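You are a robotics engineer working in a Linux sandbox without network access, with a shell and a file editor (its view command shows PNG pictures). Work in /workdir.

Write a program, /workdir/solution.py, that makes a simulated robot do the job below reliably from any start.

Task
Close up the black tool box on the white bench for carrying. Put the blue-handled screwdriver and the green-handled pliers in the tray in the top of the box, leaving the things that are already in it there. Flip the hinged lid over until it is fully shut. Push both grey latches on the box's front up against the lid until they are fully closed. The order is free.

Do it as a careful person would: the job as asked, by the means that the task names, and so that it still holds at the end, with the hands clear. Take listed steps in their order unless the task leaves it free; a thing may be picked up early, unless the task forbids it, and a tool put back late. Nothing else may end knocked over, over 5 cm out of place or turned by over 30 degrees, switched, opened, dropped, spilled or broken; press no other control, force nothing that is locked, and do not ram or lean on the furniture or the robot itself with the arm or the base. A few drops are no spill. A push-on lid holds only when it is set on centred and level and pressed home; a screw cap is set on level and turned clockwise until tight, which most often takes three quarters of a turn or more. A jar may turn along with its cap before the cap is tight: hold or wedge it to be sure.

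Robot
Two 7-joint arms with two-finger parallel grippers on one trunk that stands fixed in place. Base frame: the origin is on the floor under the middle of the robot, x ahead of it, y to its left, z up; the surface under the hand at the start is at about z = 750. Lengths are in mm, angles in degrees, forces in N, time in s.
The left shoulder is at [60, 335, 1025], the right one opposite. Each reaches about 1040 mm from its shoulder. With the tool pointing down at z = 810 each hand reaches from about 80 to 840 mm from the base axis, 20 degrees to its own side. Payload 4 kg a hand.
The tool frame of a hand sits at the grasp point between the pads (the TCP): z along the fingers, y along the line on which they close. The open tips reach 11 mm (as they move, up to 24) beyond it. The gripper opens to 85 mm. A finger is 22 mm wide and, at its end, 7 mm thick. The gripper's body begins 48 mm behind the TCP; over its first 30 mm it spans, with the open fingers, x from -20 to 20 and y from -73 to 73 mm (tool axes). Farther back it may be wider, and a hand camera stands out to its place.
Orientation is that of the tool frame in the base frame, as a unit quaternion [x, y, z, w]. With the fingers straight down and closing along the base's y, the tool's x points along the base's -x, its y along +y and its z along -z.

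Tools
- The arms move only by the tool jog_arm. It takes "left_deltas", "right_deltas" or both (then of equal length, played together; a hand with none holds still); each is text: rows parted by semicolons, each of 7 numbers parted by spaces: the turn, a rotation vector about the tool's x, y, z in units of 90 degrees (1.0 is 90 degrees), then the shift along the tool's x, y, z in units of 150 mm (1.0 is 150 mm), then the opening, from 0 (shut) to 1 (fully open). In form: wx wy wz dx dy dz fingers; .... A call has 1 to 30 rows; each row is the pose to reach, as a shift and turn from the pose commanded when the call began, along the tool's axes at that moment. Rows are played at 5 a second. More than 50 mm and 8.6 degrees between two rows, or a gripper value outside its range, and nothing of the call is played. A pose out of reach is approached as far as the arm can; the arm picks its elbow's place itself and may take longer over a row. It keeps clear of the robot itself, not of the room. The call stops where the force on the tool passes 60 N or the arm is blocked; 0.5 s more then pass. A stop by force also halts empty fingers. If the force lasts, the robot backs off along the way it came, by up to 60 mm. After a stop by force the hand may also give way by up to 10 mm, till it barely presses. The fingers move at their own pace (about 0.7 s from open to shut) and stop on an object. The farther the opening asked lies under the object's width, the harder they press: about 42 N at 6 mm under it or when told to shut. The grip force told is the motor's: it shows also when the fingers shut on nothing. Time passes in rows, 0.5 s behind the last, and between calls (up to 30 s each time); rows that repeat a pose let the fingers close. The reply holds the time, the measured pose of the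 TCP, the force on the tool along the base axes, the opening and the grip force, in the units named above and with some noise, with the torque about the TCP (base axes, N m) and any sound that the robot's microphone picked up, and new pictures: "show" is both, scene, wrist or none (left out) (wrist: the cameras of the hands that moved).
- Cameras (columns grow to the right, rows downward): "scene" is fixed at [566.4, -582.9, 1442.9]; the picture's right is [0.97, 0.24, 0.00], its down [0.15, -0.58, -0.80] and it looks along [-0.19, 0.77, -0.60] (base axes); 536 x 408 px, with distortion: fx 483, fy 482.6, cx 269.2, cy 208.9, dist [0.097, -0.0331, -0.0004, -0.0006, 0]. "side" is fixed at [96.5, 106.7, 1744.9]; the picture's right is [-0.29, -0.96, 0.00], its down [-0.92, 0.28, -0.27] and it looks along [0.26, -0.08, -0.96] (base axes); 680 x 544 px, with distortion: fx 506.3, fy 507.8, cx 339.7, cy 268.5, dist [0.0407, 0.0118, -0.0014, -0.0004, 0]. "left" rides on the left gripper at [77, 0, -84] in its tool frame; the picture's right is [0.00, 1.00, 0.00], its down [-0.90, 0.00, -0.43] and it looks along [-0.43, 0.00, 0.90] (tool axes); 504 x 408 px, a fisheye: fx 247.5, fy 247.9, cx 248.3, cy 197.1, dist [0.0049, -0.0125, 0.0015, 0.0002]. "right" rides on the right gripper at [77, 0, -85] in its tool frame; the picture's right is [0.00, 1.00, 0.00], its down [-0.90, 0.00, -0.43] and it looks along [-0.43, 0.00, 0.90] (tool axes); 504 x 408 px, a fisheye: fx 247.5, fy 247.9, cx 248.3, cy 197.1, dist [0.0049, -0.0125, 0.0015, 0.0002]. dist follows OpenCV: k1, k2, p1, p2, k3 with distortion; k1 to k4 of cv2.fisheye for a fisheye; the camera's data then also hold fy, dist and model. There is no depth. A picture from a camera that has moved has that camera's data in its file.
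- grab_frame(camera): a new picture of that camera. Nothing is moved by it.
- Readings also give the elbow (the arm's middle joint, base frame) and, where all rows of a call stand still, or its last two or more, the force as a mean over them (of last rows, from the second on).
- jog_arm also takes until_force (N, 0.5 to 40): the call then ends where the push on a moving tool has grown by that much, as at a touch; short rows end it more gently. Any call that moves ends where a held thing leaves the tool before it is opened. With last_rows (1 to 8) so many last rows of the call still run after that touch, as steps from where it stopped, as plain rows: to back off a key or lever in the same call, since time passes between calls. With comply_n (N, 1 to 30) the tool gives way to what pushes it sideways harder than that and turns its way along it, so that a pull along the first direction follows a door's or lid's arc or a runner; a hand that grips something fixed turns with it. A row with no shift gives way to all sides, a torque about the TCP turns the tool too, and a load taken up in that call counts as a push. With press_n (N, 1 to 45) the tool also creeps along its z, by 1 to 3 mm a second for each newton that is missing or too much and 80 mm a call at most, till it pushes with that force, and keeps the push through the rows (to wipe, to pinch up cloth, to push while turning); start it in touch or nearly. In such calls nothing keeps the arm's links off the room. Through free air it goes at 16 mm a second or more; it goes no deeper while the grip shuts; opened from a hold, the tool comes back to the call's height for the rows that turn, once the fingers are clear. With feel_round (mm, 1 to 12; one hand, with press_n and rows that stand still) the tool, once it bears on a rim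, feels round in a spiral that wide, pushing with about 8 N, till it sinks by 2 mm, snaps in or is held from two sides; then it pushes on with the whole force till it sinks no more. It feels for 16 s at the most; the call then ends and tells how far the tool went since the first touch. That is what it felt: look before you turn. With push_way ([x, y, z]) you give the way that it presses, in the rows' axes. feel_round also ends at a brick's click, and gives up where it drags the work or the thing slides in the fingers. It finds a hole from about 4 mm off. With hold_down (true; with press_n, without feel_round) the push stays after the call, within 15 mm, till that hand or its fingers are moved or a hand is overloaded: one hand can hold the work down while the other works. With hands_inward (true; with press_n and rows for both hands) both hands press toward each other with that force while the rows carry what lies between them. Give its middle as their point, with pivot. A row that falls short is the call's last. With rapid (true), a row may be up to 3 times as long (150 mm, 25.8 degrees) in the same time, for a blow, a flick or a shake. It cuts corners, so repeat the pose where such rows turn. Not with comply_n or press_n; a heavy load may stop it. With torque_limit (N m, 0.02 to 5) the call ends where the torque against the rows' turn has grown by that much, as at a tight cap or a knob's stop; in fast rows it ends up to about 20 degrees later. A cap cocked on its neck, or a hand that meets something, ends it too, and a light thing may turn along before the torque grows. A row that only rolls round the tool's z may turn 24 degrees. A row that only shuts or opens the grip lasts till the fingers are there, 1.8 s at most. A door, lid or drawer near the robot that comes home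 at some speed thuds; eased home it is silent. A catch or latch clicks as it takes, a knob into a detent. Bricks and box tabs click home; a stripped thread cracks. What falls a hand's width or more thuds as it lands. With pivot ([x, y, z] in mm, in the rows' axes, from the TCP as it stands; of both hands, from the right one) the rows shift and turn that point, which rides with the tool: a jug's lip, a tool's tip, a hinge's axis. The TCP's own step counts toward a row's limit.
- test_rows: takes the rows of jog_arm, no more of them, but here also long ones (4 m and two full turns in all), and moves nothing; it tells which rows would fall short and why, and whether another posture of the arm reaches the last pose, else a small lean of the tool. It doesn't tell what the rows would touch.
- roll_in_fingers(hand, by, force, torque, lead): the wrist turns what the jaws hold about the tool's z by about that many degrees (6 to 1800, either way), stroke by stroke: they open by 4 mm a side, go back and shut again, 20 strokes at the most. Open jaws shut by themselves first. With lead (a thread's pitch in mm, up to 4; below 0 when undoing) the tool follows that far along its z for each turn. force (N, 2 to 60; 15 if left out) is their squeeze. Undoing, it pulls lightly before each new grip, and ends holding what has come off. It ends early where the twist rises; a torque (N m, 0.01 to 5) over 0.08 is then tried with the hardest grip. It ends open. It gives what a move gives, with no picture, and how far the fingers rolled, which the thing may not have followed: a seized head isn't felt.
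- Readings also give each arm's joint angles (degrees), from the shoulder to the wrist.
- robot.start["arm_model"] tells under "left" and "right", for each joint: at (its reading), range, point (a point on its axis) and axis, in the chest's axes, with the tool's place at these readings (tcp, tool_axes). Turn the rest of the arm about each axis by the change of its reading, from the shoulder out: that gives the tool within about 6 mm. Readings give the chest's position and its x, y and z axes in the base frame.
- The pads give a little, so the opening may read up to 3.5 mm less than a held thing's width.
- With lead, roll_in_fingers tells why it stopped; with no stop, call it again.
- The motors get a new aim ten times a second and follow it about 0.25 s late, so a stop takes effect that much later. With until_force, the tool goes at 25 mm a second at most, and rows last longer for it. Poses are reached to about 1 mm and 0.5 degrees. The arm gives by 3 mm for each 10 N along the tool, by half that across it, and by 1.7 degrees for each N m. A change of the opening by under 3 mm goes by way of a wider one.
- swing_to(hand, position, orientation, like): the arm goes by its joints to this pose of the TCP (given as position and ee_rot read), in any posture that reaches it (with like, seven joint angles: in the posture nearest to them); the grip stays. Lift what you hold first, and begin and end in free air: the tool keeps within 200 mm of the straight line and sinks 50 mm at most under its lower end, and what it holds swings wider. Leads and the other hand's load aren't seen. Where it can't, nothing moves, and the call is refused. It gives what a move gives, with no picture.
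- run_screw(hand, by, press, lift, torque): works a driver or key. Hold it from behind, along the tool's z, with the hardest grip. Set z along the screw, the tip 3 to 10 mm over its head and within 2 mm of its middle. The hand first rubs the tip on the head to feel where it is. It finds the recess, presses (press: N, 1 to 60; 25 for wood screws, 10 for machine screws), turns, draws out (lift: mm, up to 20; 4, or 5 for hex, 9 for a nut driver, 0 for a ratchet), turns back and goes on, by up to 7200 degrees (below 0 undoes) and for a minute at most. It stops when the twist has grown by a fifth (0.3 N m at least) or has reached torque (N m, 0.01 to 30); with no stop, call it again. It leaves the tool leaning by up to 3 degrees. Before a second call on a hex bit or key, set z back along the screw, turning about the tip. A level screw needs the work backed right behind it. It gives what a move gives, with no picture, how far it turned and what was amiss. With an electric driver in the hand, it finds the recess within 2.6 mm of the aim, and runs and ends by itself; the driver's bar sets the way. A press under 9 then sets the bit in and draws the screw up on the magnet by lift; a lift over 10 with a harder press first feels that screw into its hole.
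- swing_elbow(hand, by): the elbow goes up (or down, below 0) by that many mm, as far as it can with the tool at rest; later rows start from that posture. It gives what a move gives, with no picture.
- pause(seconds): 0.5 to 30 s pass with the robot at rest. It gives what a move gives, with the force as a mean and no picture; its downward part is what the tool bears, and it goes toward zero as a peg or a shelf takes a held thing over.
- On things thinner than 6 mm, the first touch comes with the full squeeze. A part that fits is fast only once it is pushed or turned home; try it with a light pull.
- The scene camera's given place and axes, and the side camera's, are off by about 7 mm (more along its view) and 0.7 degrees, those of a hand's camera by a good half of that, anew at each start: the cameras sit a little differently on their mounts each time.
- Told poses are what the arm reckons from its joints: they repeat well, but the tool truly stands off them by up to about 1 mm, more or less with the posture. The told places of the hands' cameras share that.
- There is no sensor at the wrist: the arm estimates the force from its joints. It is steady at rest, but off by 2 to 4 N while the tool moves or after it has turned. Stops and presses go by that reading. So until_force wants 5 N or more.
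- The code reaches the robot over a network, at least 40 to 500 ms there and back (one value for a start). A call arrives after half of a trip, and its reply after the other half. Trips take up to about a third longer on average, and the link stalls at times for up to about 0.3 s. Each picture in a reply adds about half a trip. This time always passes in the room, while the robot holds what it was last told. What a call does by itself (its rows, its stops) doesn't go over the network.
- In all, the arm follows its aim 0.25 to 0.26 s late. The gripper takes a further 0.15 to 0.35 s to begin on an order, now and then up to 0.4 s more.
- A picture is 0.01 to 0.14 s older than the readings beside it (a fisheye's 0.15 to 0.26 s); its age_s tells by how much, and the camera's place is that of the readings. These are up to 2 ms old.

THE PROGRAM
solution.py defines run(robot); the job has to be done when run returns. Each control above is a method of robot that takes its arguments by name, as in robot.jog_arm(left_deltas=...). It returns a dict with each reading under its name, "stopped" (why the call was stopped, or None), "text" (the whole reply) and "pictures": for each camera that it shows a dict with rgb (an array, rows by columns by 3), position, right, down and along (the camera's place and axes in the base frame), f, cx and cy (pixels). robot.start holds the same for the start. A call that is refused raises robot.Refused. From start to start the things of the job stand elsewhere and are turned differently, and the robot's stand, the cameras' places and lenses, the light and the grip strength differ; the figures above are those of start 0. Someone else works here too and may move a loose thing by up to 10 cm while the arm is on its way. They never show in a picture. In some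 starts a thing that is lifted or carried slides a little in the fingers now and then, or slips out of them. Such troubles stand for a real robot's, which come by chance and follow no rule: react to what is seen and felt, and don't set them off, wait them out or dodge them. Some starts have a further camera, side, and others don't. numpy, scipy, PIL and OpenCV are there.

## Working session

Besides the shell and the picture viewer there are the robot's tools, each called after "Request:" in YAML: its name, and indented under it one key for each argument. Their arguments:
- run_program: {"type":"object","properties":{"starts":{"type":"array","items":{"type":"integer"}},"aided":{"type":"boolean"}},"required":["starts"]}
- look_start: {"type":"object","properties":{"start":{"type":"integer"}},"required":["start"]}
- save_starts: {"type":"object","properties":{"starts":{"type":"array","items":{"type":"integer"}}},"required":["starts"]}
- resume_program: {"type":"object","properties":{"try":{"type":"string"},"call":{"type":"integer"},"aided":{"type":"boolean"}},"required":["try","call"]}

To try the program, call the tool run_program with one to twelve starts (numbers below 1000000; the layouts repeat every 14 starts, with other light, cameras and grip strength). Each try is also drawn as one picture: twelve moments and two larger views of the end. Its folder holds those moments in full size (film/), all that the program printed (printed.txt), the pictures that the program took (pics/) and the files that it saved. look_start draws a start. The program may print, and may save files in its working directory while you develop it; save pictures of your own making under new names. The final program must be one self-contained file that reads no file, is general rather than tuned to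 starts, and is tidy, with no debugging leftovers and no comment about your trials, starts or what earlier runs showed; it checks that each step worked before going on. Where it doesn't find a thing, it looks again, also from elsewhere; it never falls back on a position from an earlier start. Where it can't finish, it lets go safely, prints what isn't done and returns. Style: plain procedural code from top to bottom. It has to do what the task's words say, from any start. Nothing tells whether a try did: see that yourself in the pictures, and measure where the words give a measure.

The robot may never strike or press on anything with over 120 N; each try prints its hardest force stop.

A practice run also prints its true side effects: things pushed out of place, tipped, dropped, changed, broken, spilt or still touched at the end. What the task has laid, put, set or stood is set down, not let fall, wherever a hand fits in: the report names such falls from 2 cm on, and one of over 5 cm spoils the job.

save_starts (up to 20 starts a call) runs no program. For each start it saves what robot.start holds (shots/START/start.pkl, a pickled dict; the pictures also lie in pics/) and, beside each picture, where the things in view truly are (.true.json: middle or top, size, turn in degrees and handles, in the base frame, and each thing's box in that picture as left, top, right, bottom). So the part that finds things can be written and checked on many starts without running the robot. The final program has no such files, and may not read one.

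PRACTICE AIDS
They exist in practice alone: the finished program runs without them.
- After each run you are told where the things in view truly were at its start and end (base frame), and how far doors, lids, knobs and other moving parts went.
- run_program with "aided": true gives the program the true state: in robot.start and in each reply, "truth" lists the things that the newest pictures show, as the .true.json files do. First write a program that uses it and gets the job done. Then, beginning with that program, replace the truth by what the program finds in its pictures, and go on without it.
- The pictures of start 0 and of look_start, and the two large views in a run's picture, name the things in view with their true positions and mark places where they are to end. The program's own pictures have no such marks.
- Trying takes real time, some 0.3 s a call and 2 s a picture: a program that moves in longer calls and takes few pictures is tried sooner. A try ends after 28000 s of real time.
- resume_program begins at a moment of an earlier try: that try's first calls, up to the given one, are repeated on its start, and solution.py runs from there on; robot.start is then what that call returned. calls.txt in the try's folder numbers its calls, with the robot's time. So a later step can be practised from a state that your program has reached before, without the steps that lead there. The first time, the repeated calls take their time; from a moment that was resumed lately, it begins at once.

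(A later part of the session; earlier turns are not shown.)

```bash
cd /workdir; cat dev/f_steps.py dev/debug.py dev/t_drop.py dev/t_wall.py; cat lg.sh
```

```text
# ---------------------------------------------------------------- stowing the tools

def locate_box(job, shut):
    """Look down on the box and note its pose. Gives that view, or None if the box isn't found."""
    for hand, spot in TOP_VIEWS:
        before, views = job["box"], look_from(job, hand, [spot])
        box = views and fit_box(views, search_box(views, before, shut), shut)
        job["box"] = box or before
        print('box', shut, box and (box[0].round(1), turn_between(np.eye(3), box[1])[2].round(1)))  #DEBUG
        if box and np.linalg.norm(box[0] - before[0]) < 25:
            return views[0]
    return None


def survey(job):
    """Where the tools lie (None if one isn't seen) and what else is in the tray."""
    top = locate_box(job, shut=False)
    if top is None:
        return dict.fromkeys(TOOLS), None
    views = [top]
    lies = {kind: find_tool(job, views, kind, [TRAY_PATCH]) for kind in TOOLS}
    for hand, spots in BENCH_VIEWS:
        if not all(lies.values()):
            views += look_from(job, hand, spots)
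            lies = {kind: lies[kind] or find_tool(job, views, kind, [BENCH_PATCH, TRAY_PATCH]) for kind in TOOLS}
    return lies, tray_clutter(job, top, lies)


def withdraw(job, hand, distance):
    """Back the hand out along its fingers, then up to where it may swing."""
    move(job, hand, [backed(hand_pose(job, hand), distance)], step=10)
    if hand_pose(job, hand)[0][2] < TRAVEL_Z:
        move(job, hand, [at_height(hand_pose(job, hand), TRAVEL_Z)], step=20)


def look_closely(job, hand, kind, lie):
    """The tool's lie and likeness as the nearing hand sees it; the known lie where it has no fair view of that."""
    view = take_view(job, hand)
    sight = to_base(job["box"], lie[0]) - view["eye"][0]
    shown = np.isfinite(merged(job, [view], kind, carried(lie, TOOLS[kind]["handle"])[:, :3])).mean()
    if shown < 0.75 or -sight[2] < 0.4 * np.linalg.norm(sight):
        return lie, 1.0
    xs, ys = (lie[0][axis] + np.arange(-190, 191, GRID) for axis in (0, 1))
    return match_tool(job, [view], kind, xs, ys, lie[0][2], lie[1][:, 0])


def reach_for(job, plan):
    """Bring the fingers to the tool, looking again on the way. False if it isn't there or they are stopped.

    A tool that is plainly seen lying otherwise than planned is noted in the plan.
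    """
    hand, lie = plan["hand"], plan["way"][0]
    hold = compose(job["box"], compose(lie, plan["grip"]))
    if not travel(job, hand, way_in(hold)[0], plan["joints"]):
        return False
    job["opening"][hand] = plan["opening"]
    for distance in (HOVER, 45):
        if not move(job, hand, [backed(hold, distance)], step=15):
            return False
        seen, likeness = look_closely(job, hand, plan["kind"], lie)
        print('   close look', plan['kind'], distance, seen and relative(lie, seen)[0].round(1), seen and turn_between(lie[1], seen[1]).round(1), likeness)  #DEBUG
        if likeness < 0.5 or np.linalg.norm(seen[0] - lie[0]) > 14 or abs(turn_between(lie[1], seen[1])[2]) > 10:
            plan["seen"] = seen if likeness > 0.85 else None
            return False
        lie = seen
        hold = compose(job["box"], compose(lie, plan["grip"]))
    move(job, hand, [hold], step=3, until_force=10)
    return np.linalg.norm(hand_pose(job, hand)[0] - hold[0]) < 5


def holds(job, plan):
    return max(plan["width"] - 9, 1.5) < job["reply"][plan["hand"] + "_opening"] < plan["width"] + 7


def carry(job, plan):
    """Take the tool along the planned way. True if it was still in the fingers when set down."""
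    hand, set_down = plan["hand"], False
    if reach_for(job, plan):
        set_fingers(job, hand, 0)
        way = [compose(job["box"], compose(step, plan["grip"])) for step in plan["way"]]
        lifted = shifted(hand_pose(job, hand), way[1][0] - way[0][0])
        just_above = at_height(way[-1], min(way[-2][0][2], way[-1][0][2] + 25))
        if holds(job, plan) and move(job, hand, [lifted], step=4) and holds(job, plan):
            move(job, hand, way[2:-1] + [just_above], step=15, swing=5)
        if holds(job, plan):
            set_down = lower(job, plan)
        set_fingers(job, hand, min(plan["opening"], plan["width"] + 14))
    withdraw(job, hand, 20 if set_down else HOVER)
    return set_down


def rake(job, plan):
    """Draw the tool along the bench with the shut fingers. True if they got behind it and made their stroke."""
    hand, (first, last) = plan["hand"], plan["way"]
    pull = job["box"][1] @ (last[0] - first[0])
    raked = reach_for(job, plan) and move(job, hand, [shifted(hand_pose(job, hand), pull)], step=4, until_force=15)
    withdraw(job, hand, 20 if raked else HOVER)
    return raked


def lower(job, plan):
    """Lower the held tool until it, or the fingers, come to rest. True if that is on the bench or the tray's floor."""
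    hand = plan["hand"]
    here = hand_pose(job, hand)
    over_box = (np.abs(to_frame(job["box"], here[0])[:2]) < BOX_HALF).all()
    height = (TRAY_Z if over_box else BENCH_Z) + plan["grip"][0][2]
    move(job, hand, [at_height(here, height)], step=2, until_force=12)
    return holds(job, plan) and hand_pose(job, hand)[0][2] < height + 10


def in_tray(kind, lie):
    return lie is not None and lie[0][2] > BENCH_Z and (np.abs(tool_balls(kind, lie)[:, :2]) < TRAY_HALF).all()


def next_stroke(job, kinds, lies, things, misses):
    """The next thing to do for one of these tools, and its plan: a carry if one fits, else a rake."""
    for (planner, action), kind in itertools.product(((plan_carry, carry), (plan_rake, rake)), kinds):
        others = [tool_balls(other, lie) for other, lie in lies.items() if lie and other != kind]
        plan = planner(job, kind, lies[kind], np.vstack([things] + others), misses[kind] // 2)
        if plan:
            return action, plan
    return None, None


def stow_tools(job):
    """Put both tools in the tray; one that fell into it is set down anew. Gives the names of those left out."""
    unsettled = dict.fromkeys(TOOLS, False)
    misses = dict.fromkeys(TOOLS, 0)
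    lies, things = survey(job)
    for _ in range(18):
        print('survey', {k: l and (compose(job['box'], l)[0].round(0).tolist(), turn_between(np.eye(3), compose(job['box'], l)[1])[2].round(0).item()) for k, l in lies.items()})  #DEBUG
        kinds = [kind for kind in sorted(TOOLS, key=lambda kind: misses[kind] // 3)
                 if lies[kind] and (unsettled[kind] or not in_tray(kind, lies[kind]))]
        action, plan = next_stroke(job, kinds, lies, things, misses)
        if plan is None:
            break
        print('plan', action.__name__, plan['kind'], plan['hand'], plan['grip'][0].round(0), plan['grip'][1][:, 2].round(2), plan['opening'], [w[0].round(0).tolist() for w in plan['way']])  #DEBUG
        kind = plan["kind"]
        unsettled[kind] = not action(job, plan)
        misses[kind] += unsettled[kind]
        print('result', not unsettled[kind])  #DEBUG
        if plan.get("seen"):
            lies[kind] = plan["seen"]
        else:
            lies, things = survey(job)
    return [kind for kind in TOOLS if not in_tray(kind, lies[kind])]


# ---------------------------------------------------------------- lid and latches

def lid_hold(job, angle):
    """The right hand's pose with its fingers astride the lid's end, the lid standing at this angle."""
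    rot = turn(X, np.interp(angle, [0, LID_OPEN], [-5, 20])) @ np.column_stack([X, -Z, Y])
    return compose(job["box"], compose((HINGE, turn(Y, angle)), ([-195, -LID_HALF[1], LID_THICK / 2], rot)))


def flip_lid(job):
    """Take the lid's end loosely between the fingers, lead it over and down, and slip out from under it."""
    arc = [lid_hold(job, angle) for angle in np.linspace(LID_OPEN, 5.5, 25)]
    outside = backed(arc[0], 70)
    high = shifted(outside, [-150, -30, 60])
    joints, _ = best_posture(job, "right", [high, outside] + arc[::4])
    park(job, "right")
    job["opening"]["right"] = 70
    if travel(job, "right", high, joints) and move(job, "right", [outside]):
        if move(job, "right", arc[:1], step=5, until_force=10):
            set_fingers(job, "right", 44)
            move(job, "right", arc[1:], step=12)
        move(job, "right", [backed(hand_pose(job, "right"), 70)], step=5)
    move(job, "right", [at_height(shifted(hand_pose(job, "right"), -40 * Y), high[0][2])])
    park(job, "right")


def lid_gap(job):
    """Press lightly on the front of the lid: how far over its shut height it is felt, or None if it isn't there."""
    touch = compose(job["box"], (HINGE + [-200, 0, LID_THICK + tip_reach(0)], DOWN))
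    job["opening"]["right"] = 0
    if not (travel(job, "right", shifted(touch, 120 * Z)) and move(job, "right", [shifted(touch, 50 * Z)], rest=3)):
        return None
    if move(job, "right", [shifted(touch, 10 * Z)], step=4, until_force=10):
        move(job, "right", [shifted(touch, -9 * Z)], step=1, until_force=10)
    gap = hand_pose(job, "right")[0][2] - touch[0][2]
    print('lid gap', gap)  #DEBUG
    withdraw(job, "right", 20)
    return gap if gap > -6 else None


def shut_lid(job):
    """Flip the lid over, again if the fingers missed it. True if it is then felt lying on the rim."""
    for _ in range(3):
        flip_lid(job)
        gap = lid_gap(job)
        if gap is not None and gap > 5:
            gap = lid_gap(job)
        if gap is not None:
            return gap <= 5
        locate_box(job, shut=False)
    return False


def latch_push(job, pivot, angle, lean):
    """The pose in which the flank of the shut fingers bears on the tab of a latch standing at this angle.

    The fingers ride up along the tab as the latch rises, so that their friction helps it along.
    """
    tab = pivot + turn(Y, -angle) @ [-LATCH_TAB, 0, LATCH_LENGTH]
    rot = turn(Y, -30) @ turn(X, lean) @ DOWN
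    from_tip = np.interp(angle, [0, LATCH_OUT], [10, 26])
    return compose(job["box"], (tab - rot @ [-11, 0, tip_reach(0) - from_tip], rot))


def push_latch(job, pivot, angle):
    """Lift a latch from below and push it on round, a little beyond its click."""
    inward = job["box"][1][:, 0]
    options = []
    for hand, lean in itertools.product(SIDE, (0, -15, 15)):
        arc = [latch_push(job, pivot, step, lean) for step in np.linspace(np.clip(angle + 15, 20, 82), 12, 10)]
        before = shifted(arc[0], -25 * inward)
        joints, room = best_posture(job, hand, [at_height(before, TRAVEL_Z + 30), before] + arc[::3])
        options.append((min(room, 15) - abs(lean) / 5, hand, joints, before, arc, latch_push(job, pivot, 0, lean)))
    _, hand, joints, before, arc, home = max(options, key=lambda option: option[0])
    job["opening"][hand], job["clicked"] = 0, False
    if not travel(job, hand, at_height(before, TRAVEL_Z + 30), joints):
        return
    if move(job, hand, [before], step=20) and move(job, hand, arc, step=5):
        for depth in range(-4, 13, 4):
            last_push = job["clicked"]
            if not move(job, hand, [shifted(home, depth * inward)], step=1, until_force=20) or last_push:
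                break
    clear = shifted(hand_pose(job, hand), -40 * inward)
    move(job, hand, [clear, at_height(clear, TRAVEL_Z + 30)], step=20)


def raise_latch(job, pivot, angle):
    """Take a latch that hangs too low for a push by its edges and swing it up until it sticks out."""
    rot = turn(Y, -30) @ DOWN
    arc = [backed((pivot + turn(Y, -step) @ Z * (LATCH_LENGTH - 8), rot), 8) for step in np.linspace(angle, 70, 10)]
    arm = roomiest_arm(job, way_in(arc[0]) + arc[::3])
    high, *way = [compose(job["box"], pose) for pose in way_in(arc[0]) + arc]
    hand = arm["hand"]
    job["opening"][hand] = 2 * LATCH_HALF + 24
    if travel(job, hand, high, arm["joints"]):
        if move(job, hand, way[:1]) and move(job, hand, way[1:2], step=5, until_force=10):
            set_fingers(job, hand, 2 * LATCH_HALF - 1.5)
            move(job, hand, way[2:], step=4)
            set_fingers(job, hand, 2 * LATCH_HALF + 24)
        withdraw(job, hand, HOVER)


def close_latches(job):
    """Push the latches home, looking before and after each. True if both are seen closed."""
    tries = [0, 0]
    while True:
        view = locate_box(job, shut=True)
        if view is None:
            return False
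        angles = [latch_angle(job, view, pivot) for pivot in LATCH_PIVOTS]
        print('latches', angles)  #DEBUG
        index = next((i for i, angle in enumerate(angles) if angle > LATCH_HOME and tries[i] < 4), None)
        if index is None:
            return max(angles) <= LATCH_HOME
        tries[index] += 1
        action = push_latch if angles[index] < 105 else raise_latch
        action(job, LATCH_PIVOTS[index], angles[index])


def run(robot):
    job = {"robot": robot, "reply": robot.start, "opening": dict.fromkeys(SIDE, WIDE_OPEN),
           "mount": dict.fromkeys(SIDE, np.zeros(3)), "clicked": False}
    pictures = robot.start["pictures"]
    job["mount"] = {hand: fit_mount(make_view(job, hand, pictures[hand]), hand_pose(job, hand)) for hand in SIDE}
    job["box"] = search_box([make_view(job, hand, pictures[hand]) for hand in SIDE], AHEAD, shut=False)

    missing = stow_tools(job)
    if missing:
        print(f"Not done: the {' and the '.join(missing)} didn't get into the tray; lid and latches are left open.")
    elif not shut_lid(job):
        print("Not done: the tools are in the tray, but the lid isn't shut and the latches are left open.")
    elif not close_latches(job):
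        print("Not done: the tools are in the tray and the lid is shut, but the latches aren't both seen closed.")
    else:
        print("Done: both tools are in the tray, the lid is shut and both latches are closed.")
    for hand in SIDE:
        park(job, hand)




# ---- development only
import pickle as _pk, time as _time, sys as _sys
class _Spy:
    def __init__(s, robot):
        s._r = robot; s.start = robot.start; s.Refused = robot.Refused; s.n = 0; s.last = robot.start; s.shots = []
    def __getattr__(s, name):
        f = getattr(s._r, name)
        def call(**kw):
            fr = _sys._getframe(1); who = []
            while fr and len(who) < 3:
                who.append(fr.f_code.co_name); fr = fr.f_back
            who = '<'.join(who[1:])
            s.n += 1
            try: r = f(**kw)
            except s.Refused as e:
                print(f'  #{s.n} {name} {who} REFUSED', e); raise
            if name == 'grab_frame':
                d = dict(s.last); d['pictures'] = r['pictures']; d['truth'] = r.get('truth'); d['who'] = who; d.pop('arm_model', None)
                _pk.dump(d, open(f'f{s.n:03d}.pkl', 'wb'))
                print(f'  #{s.n} grab {kw["camera"]} {who}')
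                return r
            if 'time_s' not in r:
                print(f'  #{s.n} {name}', r['text']); return r
            s.last = r
            h = kw.get('hand') or ('left' if 'left_deltas' in kw else 'right')
            extra = [l for l in r['text'].split('\n') if not l.startswith(('left_', 'right_', 'chest', 'time_s')) and 'joints allow' not in l]
            I = lambda v: '[' + ' '.join('%.0f' % a for a in v) + ']'
            print(f"  #{s.n} {name[:5]} {who} {h[0]} t{r['time_s']:.0f} p{r[h+'_position']} F{I(r[h+'_contact_force'])} o{r[h+'_opening']} q{I(r[h+'_joint angles'])}", ('like' + I(kw['like'])) if 'like' in kw and np.abs(np.array(kw['like'])-r[h+'_joint angles']).max()>5 else '', *extra)
            return r
        return call
import builtins
_log=open("log.txt","w")
def print(*a):
    builtins.print(*a,file=_log,flush=True)
    if str(a[0]).startswith(('Done','Not done')): builtins.print(*a)
_run = run
def run(robot):
    _pk.dump({**robot.start, 'pictures': {h: robot.start['pictures'][h] for h in SIDE}}, open('start.pkl', 'wb'))
    _run(_Spy(robot))
    print('cpu', _time.process_time())
# dev test: let each tool fall once on its way
_lower = lower; _done = set()
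def lower(job, plan):
    k, h = plan['kind'], plan['hand']
    if k in _done or plan['way'][-1][0][2] < 800: return _lower(job, plan)
    _done.add(k)
    rng = np.random.default_rng(int(job['robot'].start['pictures']['left']['rgb'].sum()) + len(k))
    way = fill_in(plan['way'][3:5], 5, 3)
    x = rng.uniform(-150, -20)
    lie = min(way, key=lambda w: abs(w[0][0] - x))
    print('plan drop at', lie[0].round(), turn_between(np.eye(3), lie[1]).round())
    move(job, h, [compose(job['box'], compose(w, plan['grip'])) for w in (plan['way'][4], lie)], step=15)
    set_fingers(job, h, 45); set_fingers(job, h, 0)
    return False
# dev test: shove the tools against the box first, and knock the latches down
_stow = stow_tools
def stow_tools(job):
    rng = np.random.default_rng(int(job['robot'].start['pictures']['left']['rgb'].sum()))
    lies, things = survey(job)
    rot = turn(Y, -28) @ DOWN
    for kind, lie in lies.items():
        c = to_base(lie, [10 if kind == 'pliers' else -25, 0, 0])
        x0 = tool_balls(kind, lie)[:, 0].min() - 30
        a, b = [shifted(backed((np.array([x, c[1], BENCH_Z + 7]), rot), tip_reach(0)), 0) for x in (x0, -rng.uniform(150, 175))]
        poses = [at_height(a, TRAVEL_Z), a, b, shifted(b, -80 * X), at_height(shifted(b, -80 * X), TRAVEL_Z)]
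        arm = roomiest_arm(job, poses); h = arm['hand']
        print('shove', kind, arm)
        if arm['room'] < 0: continue
        P = [compose(job['box'], p) for p in poses]
        job['opening'][h] = 0
        if travel(job, h, P[0], arm['joints']):
            move(job, h, P[1:2], step=15); move(job, h, P[2:3], step=4); move(job, h, P[3:], step=15)
    return _stow(job)
_close = close_latches
def close_latches(job):
    for pivot, end in zip(LATCH_PIVOTS, (125, 160)):
        rot = turn(Y, -30) @ DOWN
        poses = [backed((pivot + turn(Y, -a) @ [8, 0, 50], rot), tip_reach(0)) for a in np.linspace(55, end - 10, 8)]
        poses = [at_height(poses[0], TRAVEL_Z)] + poses
        arm = roomiest_arm(job, poses); h = arm['hand']
        P = [compose(job['box'], p) for p in poses]
        job['opening'][h] = 0
        if travel(job, h, P[0], arm['joints']):
            move(job, h, P[1:], step=6); withdraw(job, h, HOVER)
    return _close(job)
#!/bin/bash
# short log of runs
for d in /workdir/runs/$1*; do echo "== $(basename $d)"; grep -E '^(survey|plan|result|lid gap|latches|Done|Not|cpu|box .* (None|\[\]))|stopped|REFUSED|thud|close look' $d/log.txt | grep -v 'lid_gap<' | grep -v 'flip_lid.*thud' | sed 's/\.0\b//g' | cut -c1-${2:-190}; done
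```

Request:
run_program:
  starts: [112,113,114,115,116,117,118,121]

```text
start 112: the program ran to its end; ended at 183 s after 72 calls; force stops 0; side effects: blue driver on the floor; blue driver was dropped, not set down; picture: runs/011_start112/film.png
truly, at the start (base frame, mm): blue screwdriver middle [298.0, 202.0, 762.0], turned 19.0 degrees; tool box tray top [540.0, 85.0, 836.0], turned 90.0 degrees; green pliers middle [359.0, -59.0, 756.0], turned 95.0 degrees; tool box lid middle [728.0, 85.0, 975.0], turned to 119.0 degrees (shut 0.0, open 119.0); left tool box latch middle [388.0, -65.0, 860.0], turned to 75.4 degrees (shut 0.0, open 165.0); right tool box latch middle [388.0, 235.0, 860.0], turned to 75.4 degrees (shut 0.0, open 165.0); marking crayon middle [482.0, 134.0, 843.0], turned 96.0 degrees; tool tray middle [540.0, 85.0, 847.0], turned 90.0 degrees; steel bracket middle [606.0, 205.0, 844.0], turned 90.0 degrees; open tool box middle [538.0, 85.0, 815.0], turned 90.0 degrees; wooden stirring stick middle [460.0, 385.0, 753.0], turned 2.0 degrees
truly, at the end (base frame, mm): blue screwdriver middle [261.0, 219.0, 12.0], turned 1.0 degrees; tool box tray top [540.0, 85.0, 836.0], turned 90.0 degrees; green pliers middle [550.0, -26.0, 842.0], turned -88.0 degrees; tool box lid middle [728.0, 85.0, 975.0], turned to 119.0 degrees (shut 0.0, open 119.0); left tool box latch middle [388.0, -65.0, 860.0], turned to 75.4 degrees (shut 0.0, open 165.0); right tool box latch middle [388.0, 235.0, 860.0], turned to 75.4 degrees (shut 0.0, open 165.0); water spray trigger middle [629.0, 570.0, 930.0], turned to -0.0 degrees (shut 0.0, open 20.0); kitchen scale middle [380.0, 510.0, 759.0], turned 90.0 degrees; wooden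 stirring stick middle [460.0, 385.0, 753.0], turned 2.0 degrees; measuring jug middle [635.0, 440.0, 822.0], turned -30.0 degrees; pale coir ply middle [365.0, -329.0, 752.0], its own corners [[196.0, -265.0, 752.0], [199.0, -364.0, 752.0], [532.0, -426.0, 752.0], [537.0, -243.0, 752.0]], 100% lying open; long coir sheet middle [375.0, -329.0, 751.0], its own corners [[176.0, -264.0, 751.0], [178.0, -364.0, 751.0], [572.0, -426.0, 751.0], [579.0, -246.0, 751.0]], 100% lying open; kitchen scale tare button middle [466.0, 565.0, 769.0], slid to -0.0 (shut 0.0, open 2.0)
truly, parts that move: tool box lid turns from 0 (shut) to 119 (open) degrees: 119 at the start, 119 to 119 on the way, 119 at the end; left tool box latch turns from 0 (shut) to 165 (open) degrees: 75.4 at the start, 75.4 to 75.4 on the way, 75.4 at the end; right tool box latch turns from 0 (shut) to 165 (open) degrees: 75.4 at the start, 75.4 to 75.4 on the way, 75.4 at the end; water spray trigger turns from 0 (shut) to 20 (open) degrees: -0 at the start, -0 to -0 on the way, -0 at the end; kitchen scale tare button slides from 0 (shut) to 2 (open) mm: -0 at the start, -0 to -0 on the way, -0 at the end
Not done: the screwdriver didn't get into the tray; lid and latches are left open.

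start 113: the program ran to its end; ended at 251 s after 96 calls; force stops 0; side effects: none; picture: runs/011_start113/film.png
truly, at the start (base frame, mm): blue screwdriver middle [333.0, 248.0, 762.0], turned -151.0 degrees; tool box tray top [575.0, -20.0, 836.0], turned 90.0 degrees; green pliers middle [339.0, -139.0, 756.0], turned 10.0 degrees; tool box lid middle [763.0, -20.0, 975.0], turned to 119.0 degrees (shut 0.0, open 119.0); left tool box latch middle [423.0, -170.0, 860.0], turned to 75.4 degrees (shut 0.0, open 165.0); right tool box latch middle [423.0, 130.0, 860.0], turned to 75.4 degrees (shut 0.0, open 165.0); marking crayon middle [517.0, 29.0, 843.0], turned 96.0 degrees; tool tray middle [575.0, -20.0, 847.0], turned 90.0 degrees; pale coir ply middle [365.0, -379.0, 752.0], its own corners [[196.0, -315.0, 752.0], [199.0, -414.0, 752.0], [532.0, -476.0, 752.0], [537.0, -293.0, 752.0]], 100% lying open; long coir sheet middle [375.0, -379.0, 751.0], its own corners [[176.0, -314.0, 751.0], [178.0, -414.0, 751.0], [572.0, -476.0, 751.0], [579.0, -296.0, 751.0]], 100% lying open; steel bracket middle [641.0, 100.0, 844.0], turned 90.0 degrees
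truly, at the end (base frame, mm): blue screwdriver middle [573.0, -128.0, 848.0], turned -90.0 degrees; tool box tray top [575.0, -20.0, 836.0], turned 90.0 degrees; green pliers middle [567.0, 89.0, 842.0], turned -90.0 degrees; tool box lid middle [573.0, -20.0, 902.0], turned to -0.0 degrees (shut 0.0, open 119.0); left tool box latch middle [457.0, -170.0, 885.0], turned to -0.0 degrees (shut 0.0, open 165.0); right tool box latch middle [456.0, 130.0, 885.0], turned to 0.1 degrees (shut 0.0, open 165.0); kitchen scale middle [380.0, 460.0, 759.0], turned 90.0 degrees; pale coir ply middle [365.0, -379.0, 752.0], its own corners [[196.0, -315.0, 752.0], [199.0, -414.0, 752.0], [532.0, -476.0, 752.0], [537.0, -293.0, 752.0]], 100% lying open; long coir sheet middle [375.0, -379.0, 751.0], its own corners [[176.0, -314.0, 751.0], [178.0, -414.0, 751.0], [572.0, -476.0, 751.0], [579.0, -296.0, 751.0]], 100% lying open; measuring jug middle [635.0, 390.0, 822.0], turned -30.0 degrees; wooden stirring stick middle [460.0, 335.0, 753.0], turned 2.0 degrees
truly, parts that move: tool box lid turns from 0 (shut) to 119 (open) degrees: 119 at the start, -0 to 119 on the way, -0 at the end; left tool box latch turns from 0 (shut) to 165 (open) degrees: 75.4 at the start, -0 to 76 on the way, -0 at the end; right tool box latch turns from 0 (shut) to 165 (open) degrees: 75.4 at the start, 0.1 to 76.1 on the way, 0.1 at the end; water spray trigger turns from 0 (shut) to 20 (open) degrees: -0 at the start, -0 to -0 on the way, -0 at the end; kitchen scale tare button slides from 0 (shut) to 2 (open) mm: -0 at the start, -0 to -0 on the way, -0 at the end
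Done: both tools are in the tray, the lid is shut and both latches are closed.

start 114: the program ran to its end; ended at 251 s after 96 calls; force stops 0; side effects: none; picture: runs/011_start114/film.png
truly, at the start (base frame, mm): blue screwdriver middle [315.0, 269.0, 762.0], turned 97.0 degrees; tool box tray top [540.0, 33.0, 836.0], turned 90.0 degrees; green pliers middle [305.0, -46.0, 756.0], turned 169.0 degrees; tool box lid middle [728.0, 33.0, 975.0], turned to 119.0 degrees (shut 0.0, open 119.0); left tool box latch middle [388.0, -117.0, 860.0], turned to 75.4 degrees (shut 0.0, open 165.0); right tool box latch middle [388.0, 183.0, 860.0], turned to 75.4 degrees (shut 0.0, open 165.0); marking crayon middle [482.0, 82.0, 843.0], turned 96.0 degrees; tool tray middle [540.0, 33.0, 847.0], turned 90.0 degrees; steel bracket middle [606.0, 153.0, 844.0], turned 90.0 degrees; open tool box middle [538.0, 33.0, 815.0], turned 90.0 degrees; wooden stirring stick middle [460.0, 335.0, 753.0], turned 2.0 degrees; measuring jug middle [635.0, 390.0, 822.0], turned -30.0 degrees; water spray trigger middle [629.0, 520.0, 930.0], turned to -0.0 degrees (shut 0.0, open 20.0); kitchen scale middle [380.0, 460.0, 759.0], turned 90.0 degrees
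truly, at the end (base frame, mm): blue screwdriver middle [587.0, -22.0, 848.0], turned -90.0 degrees; tool box tray top [540.0, 33.0, 836.0], turned 90.0 degrees; green pliers middle [537.0, -75.0, 842.0], turned 89.0 degrees; tool box lid middle [538.0, 33.0, 902.0], turned to -0.0 degrees (shut 0.0, open 119.0); left tool box latch middle [422.0, -117.0, 885.0], turned to 0.0 degrees (shut 0.0, open 165.0); right tool box latch middle [421.0, 183.0, 885.0], turned to 0.1 degrees (shut 0.0, open 165.0); water spray trigger middle [629.0, 520.0, 930.0], turned to -0.0 degrees (shut 0.0, open 20.0); kitchen scale middle [380.0, 460.0, 759.0], turned 90.0 degrees; kitchen scale tare button middle [466.0, 515.0, 769.0], slid to -0.0 (shut 0.0, open 2.0); pale coir ply middle [365.0, -379.0, 752.0], its own corners [[196.0, -315.0, 752.0], [199.0, -414.0, 752.0], [532.0, -476.0, 752.0], [537.0, -293.0, 752.0]], 100% lying open; long coir sheet middle [375.0, -379.0, 751.0], its own corners [[176.0, -314.0, 751.0], [178.0, -414.0, 751.0], [572.0, -476.0, 751.0], [579.0, -296.0, 751.0]], 100% lying open; measuring jug middle [635.0, 390.0, 822.0], turned -30.0 degrees; wooden stirring stick middle [460.0, 335.0, 753.0], turned 2.0 degrees
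truly, parts that move: tool box lid turns from 0 (shut) to 119 (open) degrees: 119 at the start, -0 to 119 on the way, -0 at the end; left tool box latch turns from 0 (shut) to 165 (open) degrees: 75.4 at the start, 0 to 76 on the way, 0 at the end; right tool box latch turns from 0 (shut) to 165 (open) degrees: 75.4 at the start, 0.1 to 76.1 on the way, 0.1 at the end; water spray trigger turns from 0 (shut) to 20 (open) degrees: -0 at the start, -0 to -0 on the way, -0 at the end; kitchen scale tare button slides from 0 (shut) to 2 (open) mm: -0 at the start, -0 to -0 on the way, -0 at the end
Done: both tools are in the tray, the lid is shut and both latches are closed.

start 115: the program ran to its end; ended at 278 s after 96 calls; force stops 0; side effects: none; picture: runs/011_start115/film.png
truly, at the start (base frame, mm): blue screwdriver middle [391.0, 164.0, 762.0], turned -114.0 degrees; tool box tray top [581.0, -20.0, 836.0], turned 90.0 degrees; green pliers middle [337.0, -140.0, 756.0], turned 23.0 degrees; tool box lid middle [769.0, -20.0, 975.0], turned to 119.0 degrees (shut 0.0, open 119.0); left tool box latch middle [429.0, -170.0, 860.0], turned to 75.4 degrees (shut 0.0, open 165.0); right tool box latch middle [429.0, 130.0, 860.0], turned to 75.4 degrees (shut 0.0, open 165.0); tool tray middle [581.0, -20.0, 847.0], turned 90.0 degrees; marking crayon middle [523.0, 29.0, 843.0], turned 96.0 degrees; pale coir ply middle [365.0, -379.0, 752.0], its own corners [[196.0, -315.0, 752.0], [199.0, -414.0, 752.0], [532.0, -476.0, 752.0], [537.0, -293.0, 752.0]], 100% lying open; long coir sheet middle [375.0, -379.0, 751.0], its own corners [[176.0, -314.0, 751.0], [178.0, -414.0, 751.0], [572.0, -476.0, 751.0], [579.0, -296.0,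 751.0]], 100% lying open; tiny coir wisp middle [216.0, -298.0, 754.0]; open tool box middle [579.0, -20.0, 815.0], turned 90.0 degrees
truly, at the end (base frame, mm): blue screwdriver middle [528.0, -140.0, 848.0], turned -90.0 degrees; tool box tray top [581.0, -20.0, 836.0], turned 90.0 degrees; green pliers middle [589.0, -29.0, 842.0], turned 90.0 degrees; tool box lid middle [579.0, -20.0, 902.0], turned to -0.0 degrees (shut 0.0, open 119.0); left tool box latch middle [463.0, -170.0, 885.0], turned to 0.0 degrees (shut 0.0, open 165.0); right tool box latch middle [462.0, 130.0, 885.0], turned to 0.1 degrees (shut 0.0, open 165.0); water spray trigger middle [629.0, 520.0, 930.0], turned to -0.0 degrees (shut 0.0, open 20.0); kitchen scale middle [380.0, 460.0, 759.0], turned 90.0 degrees; kitchen scale tare button middle [466.0, 515.0, 769.0], slid to -0.0 (shut 0.0, open 2.0); pale coir ply middle [365.0, -379.0, 752.0], its own corners [[196.0, -315.0, 752.0], [199.0, -414.0, 752.0], [532.0, -476.0, 752.0], [537.0, -293.0, 752.0]], 100% lying open; long coir sheet middle [375.0, -379.0, 751.0], its own corners [[176.0, -314.0, 751.0], [178.0, -414.0, 751.0], [572.0, -476.0, 751.0], [579.0, -296.0, 751.0]], 100% lying open; measuring jug middle [635.0, 390.0, 822.0], turned -30.0 degrees; wooden stirring stick middle [460.0, 335.0, 753.0], turned 2.0 degrees
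truly, parts that move: tool box lid turns from 0 (shut) to 119 (open) degrees: 119 at the start, -0 to 119 on the way, -0 at the end; left tool box latch turns from 0 (shut) to 165 (open) degrees: 75.4 at the start, 0 to 75.9 on the way, 0 at the end; right tool box latch turns from 0 (shut) to 165 (open) degrees: 75.4 at the start, 0.1 to 76 on the way, 0.1 at the end; water spray trigger turns from 0 (shut) to 20 (open) degrees: -0 at the start, -0 to -0 on the way, -0 at the end; kitchen scale tare button slides from 0 (shut) to 2 (open) mm: -0 at the start, -0 to -0 on the way, -0 at the end
Done: both tools are in the tray, the lid is shut and both latches are closed.

start 116: the program ran to its end; ended at 327 s after 129 calls; force stops 0; side effects: none; picture: runs/011_start116/film.png
truly, at the start (base frame, mm): blue screwdriver middle [358.0, 157.0, 762.0], turned 88.0 degrees; tool box tray top [505.0, -20.0, 836.0], turned 90.0 degrees; green pliers middle [279.0, -2.0, 756.0], turned -88.0 degrees; tool box lid middle [693.0, -20.0, 975.0], turned to 119.0 degrees (shut 0.0, open 119.0); left tool box latch middle [353.0, -170.0, 860.0], turned to 75.4 degrees (shut 0.0, open 165.0); right tool box latch middle [353.0, 130.0, 860.0], turned to 75.4 degrees (shut 0.0, open 165.0); marking crayon middle [447.0, 29.0, 843.0], turned 96.0 degrees; steel bracket middle [571.0, 100.0, 844.0], turned 90.0 degrees; tool tray middle [505.0, -20.0, 847.0], turned 90.0 degrees; open tool box middle [503.0, -20.0, 815.0], turned 90.0 degrees; wooden stirring stick middle [460.0, 335.0, 753.0], turned 2.0 degrees; measuring jug middle [635.0, 390.0, 822.0], turned -30.0 degrees; water spray trigger middle [629.0, 520.0, 930.0], turned to -0.0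 degrees (shut 0.0, open 20.0)
truly, at the end (base frame, mm): blue screwdriver middle [506.0, 81.0, 848.0], turned 89.0 degrees; tool box tray top [505.0, -20.0, 836.0], turned 90.0 degrees; green pliers middle [516.0, -129.0, 842.0], turned -91.0 degrees; tool box lid middle [503.0, -20.0, 902.0], turned to -0.0 degrees (shut 0.0, open 119.0); left tool box latch middle [387.0, -170.0, 885.0], turned to 0.0 degrees (shut 0.0, open 165.0); right tool box latch middle [386.0, 130.0, 885.0], turned to 0.1 degrees (shut 0.0, open 165.0); kitchen scale middle [380.0, 460.0, 759.0], turned 90.0 degrees; kitchen scale tare button middle [466.0, 515.0, 769.0], slid to -0.0 (shut 0.0, open 2.0); pale coir ply middle [365.0, -379.0, 752.0], its own corners [[196.0, -315.0, 752.0], [199.0, -414.0, 752.0], [532.0, -476.0, 752.0], [537.0, -293.0, 752.0]], 100% lying open; long coir sheet middle [375.0, -379.0, 751.0], its own corners [[176.0, -314.0, 751.0], [178.0, -414.0, 751.0], [572.0, -476.0, 751.0], [579.0, -296.0, 751.0]], 100% lying open; measuring jug middle [635.0, 390.0, 822.0], turned -30.0 degrees; wooden stirring stick middle [460.0, 335.0, 753.0], turned 2.0 degrees
truly, parts that move: tool box lid turns from 0 (shut) to 119 (open) degrees: 119 at the start, -0 to 119 on the way, -0 at the end; left tool box latch turns from 0 (shut) to 165 (open) degrees: 75.4 at the start, 0 to 75.9 on the way, 0 at the end; right tool box latch turns from 0 (shut) to 165 (open) degrees: 75.4 at the start, 0.1 to 76.1 on the way, 0.1 at the end; water spray trigger turns from 0 (shut) to 20 (open) degrees: -0 at the start, -0 to -0 on the way, -0 at the end; kitchen scale tare button slides from 0 (shut) to 2 (open) mm: -0 at the start, -0 to -0 on the way, -0 at the end
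Done: both tools are in the tray, the lid is shut and both latches are closed.

start 117: the program ran to its end; ended at 442 s after 159 calls; force stops 2, the hardest at 60 N; side effects: tool box was pushed out of place; picture: runs/011_start117/film.png
truly, at the start (base frame, mm): blue screwdriver middle [345.0, 139.0, 762.0], turned -128.0 degrees; tool box tray top [581.0, -20.0, 836.0], turned 90.0 degrees; green pliers middle [363.0, -127.0, 756.0], turned 122.0 degrees; tool box lid middle [769.0, -20.0, 975.0], turned to 119.0 degrees (shut 0.0, open 119.0); left tool box latch middle [429.0, -170.0, 860.0], turned to 75.4 degrees (shut 0.0, open 165.0); right tool box latch middle [429.0, 130.0, 860.0], turned to 75.4 degrees (shut 0.0, open 165.0); marking crayon middle [523.0, 29.0, 843.0], turned 96.0 degrees; tool tray middle [581.0, -20.0, 847.0], turned 90.0 degrees
truly, at the end (base frame, mm): blue screwdriver middle [653.0, 70.0, 848.0], turned 109.0 degrees; tool box tray top [692.0, -28.0, 836.0], turned 109.0 degrees; green pliers middle [567.0, -128.0, 756.0], turned -91.0 degrees; tool box lid middle [870.0, 34.0, 975.0], turned to 119.0 degrees (shut 0.0, open 119.0); left tool box latch middle [598.0, -221.0, 861.0], turned to 74.4 degrees (shut 0.0, open 165.0); right tool box latch middle [499.0, 62.0, 860.0], turned to 76.5 degrees (shut 0.0, open 165.0); water spray trigger middle [629.0, 520.0, 930.0], turned to -0.0 degrees (shut 0.0, open 20.0); kitchen scale middle [380.0, 460.0, 759.0], turned 90.0 degrees; kitchen scale tare button middle [466.0, 515.0, 769.0], slid to -0.0 (shut 0.0, open 2.0); pale coir ply middle [365.0, -379.0, 752.0], its own corners [[196.0, -315.0, 752.0], [199.0, -414.0, 752.0], [532.0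, -476.0, 752.0], [537.0, -293.0, 752.0]], 100% lying open; long coir sheet middle [375.0, -379.0, 751.0], its own corners [[176.0, -314.0, 751.0], [178.0, -414.0, 751.0], [572.0, -476.0, 751.0], [579.0, -296.0, 751.0]], 100% lying open; measuring jug middle [635.0, 390.0, 822.0], turned -30.0 degrees; wooden stirring stick middle [460.0, 335.0, 753.0], turned 2.0 degrees
truly, parts that move: tool box lid turns from 0 (shut) to 119 (open) degrees: 119 at the start, 119 to 119 on the way, 119 at the end; left tool box latch turns from 0 (shut) to 165 (open) degrees: 75.4 at the start, 74.4 to 76.3 on the way, 74.4 at the end; right tool box latch turns from 0 (shut) to 165 (open) degrees: 75.4 at the start, 75.4 to 76.5 on the way, 76.5 at the end; water spray trigger turns from 0 (shut) to 20 (open) degrees: -0 at the start, -0 to -0 on the way, -0 at the end; kitchen scale tare button slides from 0 (shut) to 2 (open) mm: -0 at the start, -0 to -0 on the way, -0 at the end
Not done: the pliers and the screwdriver didn't get into the tray; lid and latches are left open.

start 118: the program ran to its end; ended at 256 s after 96 calls; force stops 0; side effects: none; picture: runs/011_start118/film.png
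truly, at the start (base frame, mm): blue screwdriver middle [369.0, 169.0, 762.0], turned 99.0 degrees; tool box tray top [587.0, -20.0, 836.0], turned 90.0 degrees; green pliers middle [301.0, -6.0, 756.0], turned -144.0 degrees; tool box lid middle [775.0, -20.0, 975.0], turned to 119.0 degrees (shut 0.0, open 119.0); left tool box latch middle [435.0, -170.0, 860.0], turned to 75.4 degrees (shut 0.0, open 165.0); right tool box latch middle [435.0, 130.0, 860.0], turned to 75.4 degrees (shut 0.0, open 165.0); marking crayon middle [529.0, 29.0, 843.0], turned 96.0 degrees; steel bracket middle [653.0, 100.0, 844.0], turned 90.0 degrees; tool tray middle [587.0, -20.0, 847.0], turned 90.0 degrees; open tool box middle [585.0, -20.0, 815.0], turned 90.0 degrees; wooden stirring stick middle [460.0, 335.0, 753.0], turned 2.0 degrees; measuring jug middle [635.0, 390.0, 822.0], turned -30.0 degrees; pale coir ply middle [365.0, -379.0, 752.0], its own corners [[196.0, -315.0, 752.0], [199.0, -414.0, 752.0], [532.0, -476.0, 752.0], [537.0, -293.0, 752.0]], 100% lying open; long coir sheet middle [375.0, -379.0, 751.0], its own corners [[176.0, -314.0, 751.0], [178.0, -414.0, 751.0], [572.0, -476.0, 751.0], [579.0, -296.0, 751.0]], 100% lying open
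truly, at the end (base frame, mm): blue screwdriver middle [583.0, 85.0, 848.0], turned 90.0 degrees; tool box tray top [587.0, -20.0, 836.0], turned 90.0 degrees; green pliers middle [583.0, -129.0, 842.0], turned 90.0 degrees; tool box lid middle [585.0, -20.0, 902.0], turned to -0.0 degrees (shut 0.0, open 119.0); left tool box latch middle [469.0, -170.0, 885.0], turned to 0.0 degrees (shut 0.0, open 165.0); right tool box latch middle [468.0, 130.0, 885.0], turned to 0.1 degrees (shut 0.0, open 165.0); water spray trigger middle [629.0, 520.0, 930.0], turned to -0.0 degrees (shut 0.0, open 20.0); kitchen scale middle [380.0, 460.0, 759.0], turned 90.0 degrees; kitchen scale tare button middle [466.0, 515.0, 769.0], slid to -0.0 (shut 0.0, open 2.0); pale coir ply middle [365.0, -379.0, 752.0], its own corners [[196.0, -315.0, 752.0], [199.0, -414.0, 752.0], [532.0, -476.0, 752.0], [537.0, -293.0, 752.0]], 100% lying open; long coir sheet middle [375.0, -379.0, 751.0], its own corners [[176.0, -314.0, 751.0], [178.0, -414.0, 751.0], [572.0, -476.0, 751.0], [579.0, -296.0, 751.0]], 100% lying open; measuring jug middle [635.0, 390.0, 822.0], turned -30.0 degrees; wooden stirring stick middle [460.0, 335.0, 753.0], turned 2.0 degrees
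truly, parts that move: tool box lid turns from 0 (shut) to 119 (open) degrees: 119 at the start, -0 to 119 on the way, -0 at the end; left tool box latch turns from 0 (shut) to 165 (open) degrees: 75.4 at the start, 0 to 76 on the way, 0 at the end; right tool box latch turns from 0 (shut) to 165 (open) degrees: 75.4 at the start, 0.1 to 76.1 on the way, 0.1 at the end; water spray trigger turns from 0 (shut) to 20 (open) degrees: -0 at the start, -0 to -0 on the way, -0 at the end; kitchen scale tare button slides from 0 (shut) to 2 (open) mm: -0 at the start, -0 to -0 on the way, -0 at the end
Done: both tools are in the tray, the lid is shut and both latches are closed.

start 121: the program ran to its end; ended at 254 s after 96 calls; force stops 0; side effects: none; picture: runs/011_start121/film.png
truly, at the start (base frame, mm): blue screwdriver middle [320.0, 67.0, 762.0], turned -4.0 degrees; tool box tray top [540.0, 23.0, 836.0], turned 90.0 degrees; green pliers middle [306.0, -94.0, 756.0], turned 133.0 degrees; tool box lid middle [728.0, 23.0, 975.0], turned to 119.0 degrees (shut 0.0, open 119.0); left tool box latch middle [388.0, -127.0, 860.0], turned to 75.4 degrees (shut 0.0, open 165.0); right tool box latch middle [388.0, 173.0, 860.0], turned to 75.4 degrees (shut 0.0, open 165.0); marking crayon middle [482.0, 72.0, 843.0], turned 96.0 degrees; steel bracket middle [606.0, 143.0, 844.0], turned 90.0 degrees; tool tray middle [540.0, 23.0, 847.0], turned 90.0 degrees; wooden stirring stick middle [460.0, 335.0, 753.0], turned 2.0 degrees; open tool box middle [538.0, 23.0, 815.0], turned 90.0 degrees; measuring jug middle [635.0, 390.0, 822.0], turned -30.0 degrees; water spray trigger middle [629.0, 520.0, 930.0], turned to -0.0 degrees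 (shut 0.0, open 20.0); kitchen scale middle [380.0, 460.0, 759.0], turned 90.0 degrees
truly, at the end (base frame, mm): blue screwdriver middle [537.0, -83.0, 848.0], turned -90.0 degrees; tool box tray top [540.0, 23.0, 836.0], turned 90.0 degrees; green pliers middle [532.0, 133.0, 842.0], turned -90.0 degrees; tool box lid middle [538.0, 23.0, 902.0], turned to -0.0 degrees (shut 0.0, open 119.0); left tool box latch middle [422.0, -127.0, 885.0], turned to 0.0 degrees (shut 0.0, open 165.0); right tool box latch middle [421.0, 173.0, 885.0], turned to 0.1 degrees (shut 0.0, open 165.0); water spray trigger middle [629.0, 520.0, 930.0], turned to -0.0 degrees (shut 0.0, open 20.0); kitchen scale middle [380.0, 460.0, 759.0], turned 90.0 degrees; kitchen scale tare button middle [466.0, 515.0, 769.0], slid to -0.0 (shut 0.0, open 2.0); pale coir ply middle [365.0, -379.0, 752.0], its own corners [[196.0, -315.0, 752.0], [199.0, -414.0, 752.0], [532.0, -476.0, 752.0], [537.0, -293.0, 752.0]], 100% lying open; long coir sheet middle [375.0, -379.0, 751.0], its own corners [[176.0, -314.0, 751.0], [178.0, -414.0, 751.0], [572.0, -476.0, 751.0], [579.0, -296.0, 751.0]], 100% lying open; measuring jug middle [635.0, 390.0, 822.0], turned -30.0 degrees; wooden stirring stick middle [460.0, 335.0, 753.0], turned 2.0 degrees
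truly, parts that move: tool box lid turns from 0 (shut) to 119 (open) degrees: 119 at the start, -0 to 119 on the way, -0 at the end; left tool box latch turns from 0 (shut) to 165 (open) degrees: 75.4 at the start, 0 to 76 on the way, 0 at the end; right tool box latch turns from 0 (shut) to 165 (open) degrees: 75.4 at the start, 0.1 to 76.1 on the way, 0.1 at the end; water spray trigger turns from 0 (shut) to 20 (open) degrees: -0 at the start, -0 to -0 on the way, -0 at the end; kitchen scale tare button slides from 0 (shut) to 2 (open) mm: -0 at the start, -0 to -0 on the way, -0 at the end
Done: both tools are in the tray, the lid is shut and both latches are closed.
```

```bash
cd /workdir; grep -v '^   find' runs/011_start112/log.txt | sed 's/\.0\b//g' | cut -c1-220 | sed -n 30,90p
```

```text
  #25 jog_a withdraw<carry r t64 p[551.3, -68.3, 880.1] F[1 -1 -1] o40 q[-22 60 -69 90 36 48 45] 
  #26 jog_a withdraw<carry r t66 p[550.6, -68.7, 1010.7] F[1 1 -2] o40 q[-23 51 -77 79 28 64 46] 
result True
  #27 swing travel<look_from r t72 p[509.8, 82.6, 1055.3] F[1 -2 1] o40 q[42 45 -1 36 1 98 137] 
  #28 pause look_from<locate_box r t73 p[509.8, 82.7, 1055.2] F[1 -2 0] o40 q[42 45 -1 36 1 98 137] 
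  #29 grab right look_from<locate_box
box False (array([538.1,  82. ,   0. ]), np.float64(0.2))
  #30 swing travel<look_from r t76 p[385.5, -38.5, 1075.5] F[1 -2 -0] o40 q[39 17 -4 80 1 82 138] 
  #31 pause look_from<survey r t78 p[385.5, -38.3, 1075.3] F[1 -2 -1] o40 q[39 18 -4 80 1 82 137] 
  #32 grab right look_from<survey
  #33 swing travel<look_from r t81 p[384.7, 201.8, 1075] F[2 -1 1] o40 q[62 49 19 25 -15 106 126] 
  #34 pause look_from<survey r t82 p[384.8, 201.5, 1075.4] F[2 -1 0] o40 q[62 49 19 25 -15 106 126] 
  #35 grab right look_from<survey
survey {'pliers': ([548, -26, 836], -88), 'screwdriver': ([296, 199, 750], 18)}
plan carry screwdriver left [-34.   0.  27.] [-0.26  0.   -0.97] 51 [[-242, 118, 750], [-242, 118, 762], [-257, 118, 762], [-257, 118, 910], [0, 108, 910], [0, 108, 836]]
  #36 swing park<travel r t88 p[389.6, -420.4, 1180.6] F[0 -1 -2] o40 q[-13 4 3 78 -0 98 136] 
  #37 swing travel<reach_for l t92 p[290.2, 197.1, 1010.5] F[1 2 0] o85.3 q[-27 11 -53 108 -2 76 136] 
  #38 jog_a reach_for<carry l t94 p[291, 197.7, 882.5] F[1 -1 2] o51.2 q[-17 25 -47 122 9 51 126] 
  #39 pause look_closely<reach_for r t95 p[389.9, -420.1, 1180.4] F[0 -2 -2] o40 q[-13 4 3 78 -0 98 136] 
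  #40 grab left look_closely<reach_for
   close look screwdriver 110 [ 2.4 -1.2  0. ] [0.  0.  0.1] 0.9490899477903072
  #41 jog_a reach_for<carry l t97 p[276.2, 191.8, 819.8] F[0 1 2] o51.2 q[-9 33 -41 129 16 37 120] 
  #42 pause look_closely<reach_for r t98 p[389.9, -420.1, 1180.4] F[-0 -1 -2] o40 q[-13 4 3 78 -0 98 136] 
  #43 grab left look_closely<reach_for
   close look screwdriver 45 [1.6 0.1 0. ] [0.  0.  0.2] 0.9585285957834458
  #44 jog_a reach_for<carry l t102 p[268.1, 188.5, 776] F[1 -1 -2] o51.2 q[-3 38 -34 132 21 28 115] 
  #45 jog_a carry<stow_tools l t104 p[268.1, 188.5, 776.2] F[1 -0 -2] o24.7 q[-3 38 -34 132 21 28 115] 
  #46 jog_a carry<stow_tools l t105 p[267.8, 188.7, 788.5] F[1 -1 -2] o24.7 q[-5 37 -36 131 20 30 116] 
  #47 jog_a carry<stow_tools l t108 p[248.4, 187.3, 882.5] F[0 -1 -0] o0 q[-16 21 -50 128 7 48 123]  heard: thud, thud stopped in row 10 (left hand): the held thing left the tool; the commanded pose is now the measured o
  #48 jog_a carry<stow_tools l t110 p[248.4, 187.3, 882.5] F[1 -0 -1] o38.7 q[-16 21 -50 128 7 48 123] 
  #49 jog_a withdraw<carry l t113 p[275.4, 195.7, 989.3] F[0 -0 -2] o38.7 q[-27 10 -55 113 -2 71 134] 
  #50 jog_a withdraw<carry l t114 p[275, 194.8, 1010] F[0 -2 -2] o38.7 q[-28 8 -55 110 -3 75 136] 
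result False
  #51 swing park<travel l t117 p[389.6, 420.7, 1179.5] F[1 1 -2] o38.7 q[-17 4 -1 78 0 98 135] 
  #52 swing travel<look_from r t120 p[509.9, 82, 1055.5] F[1 1 -0] o40 q[42 45 -0 37 0 98 138] 
  #53 pause look_from<locate_box r t121 p[510.1, 81.9, 1055.7] F[1 0 -0] o40 q[42 45 -0 37 0 98 138] 
  #54 grab right look_from<locate_box
box False (array([537.5,  82.2,   0. ]), np.float64(0.2))
  #55 swing travel<look_from r t125 p[384.9, -38.4, 1076.1] F[1 -0 -1] o40 q[40 17 -3 80 1 82 137] 
  #56 pause look_from<survey r t126 p[385.1, -38.1, 1075.7] F[0 -0 -1] o40 q[40 17 -3 80 1 82 137] 
  #57 grab right look_from<survey
  #58 swing travel<look_from r t129 p[383.5, 202, 1075.7] F[-0 -2 -0] o40 q[62 50 17 24 -14 107 125] 
  #59 pause look_from<survey r t130 p[383.7, 201.8, 1075.4] F[0 -2 -0] o40 q[62 50 17 24 -14 107 125] 
  #60 grab right look_from<survey
  #61 swing park<travel r t136 p[389.6, -420.1, 1179.7] F[0 1 -2] o40 q[-11 4 4 78 -0 98 136] 
  #62 swing travel<look_from l t139 p[354.2, 81.8, 995] F[0 -1 -2] o38.7 q[38 14 -2 101 1 66 139] 
  #63 pause look_from<survey r t140 p[389.8, -419.9, 1179.7] F[0 0 -1] o40 q[-11 4 4 78 -0 98 136] 
  #64 grab left look_from<survey
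  #65 swing travel<look_from l t156 p[413.2, 381, 1095.8] F[-1 -0 -3] o38.7 q[37 7 52 92 -6 83 -164] 
  #66 pause look_from<survey r t157 p[389.8, -419.9, 1179.7] F[0 0 -2] o40 q[-11 4 4 78 -0 98 136] 
  #67 grab left look_from<survey
  #68 swing park<travel l t175 p[389.9, 420.1, 1179.9] F[2 1 -2] o38.7 q[-12 4 4 78 -0 98 136] 
  #69 swing travel<look_from r t178 p[415, -217.8, 1095.5] F[-0 -1 0] o40 q[-19 12 -46 87 9 84 153] 
  #70 pause look_from<survey r t179 p[415.2, -218.2, 1095.7] F[-0 -1 0] o40 q[-19 12 -46 87 9 84 153] 
  #71 grab right look_from<survey
survey {'pliers': ([548, -27, 836], -88), 'screwdriver': None}
Not done: the screwdriver didn't get into the tray; lid and latches are left open.
  #72 swing park<run r t183 p[389.6, -420.1, 1179.8] F[0 1 -2] o40 q[-19 4 -4 78 0 98 135] 
cpu 12.803344578
```

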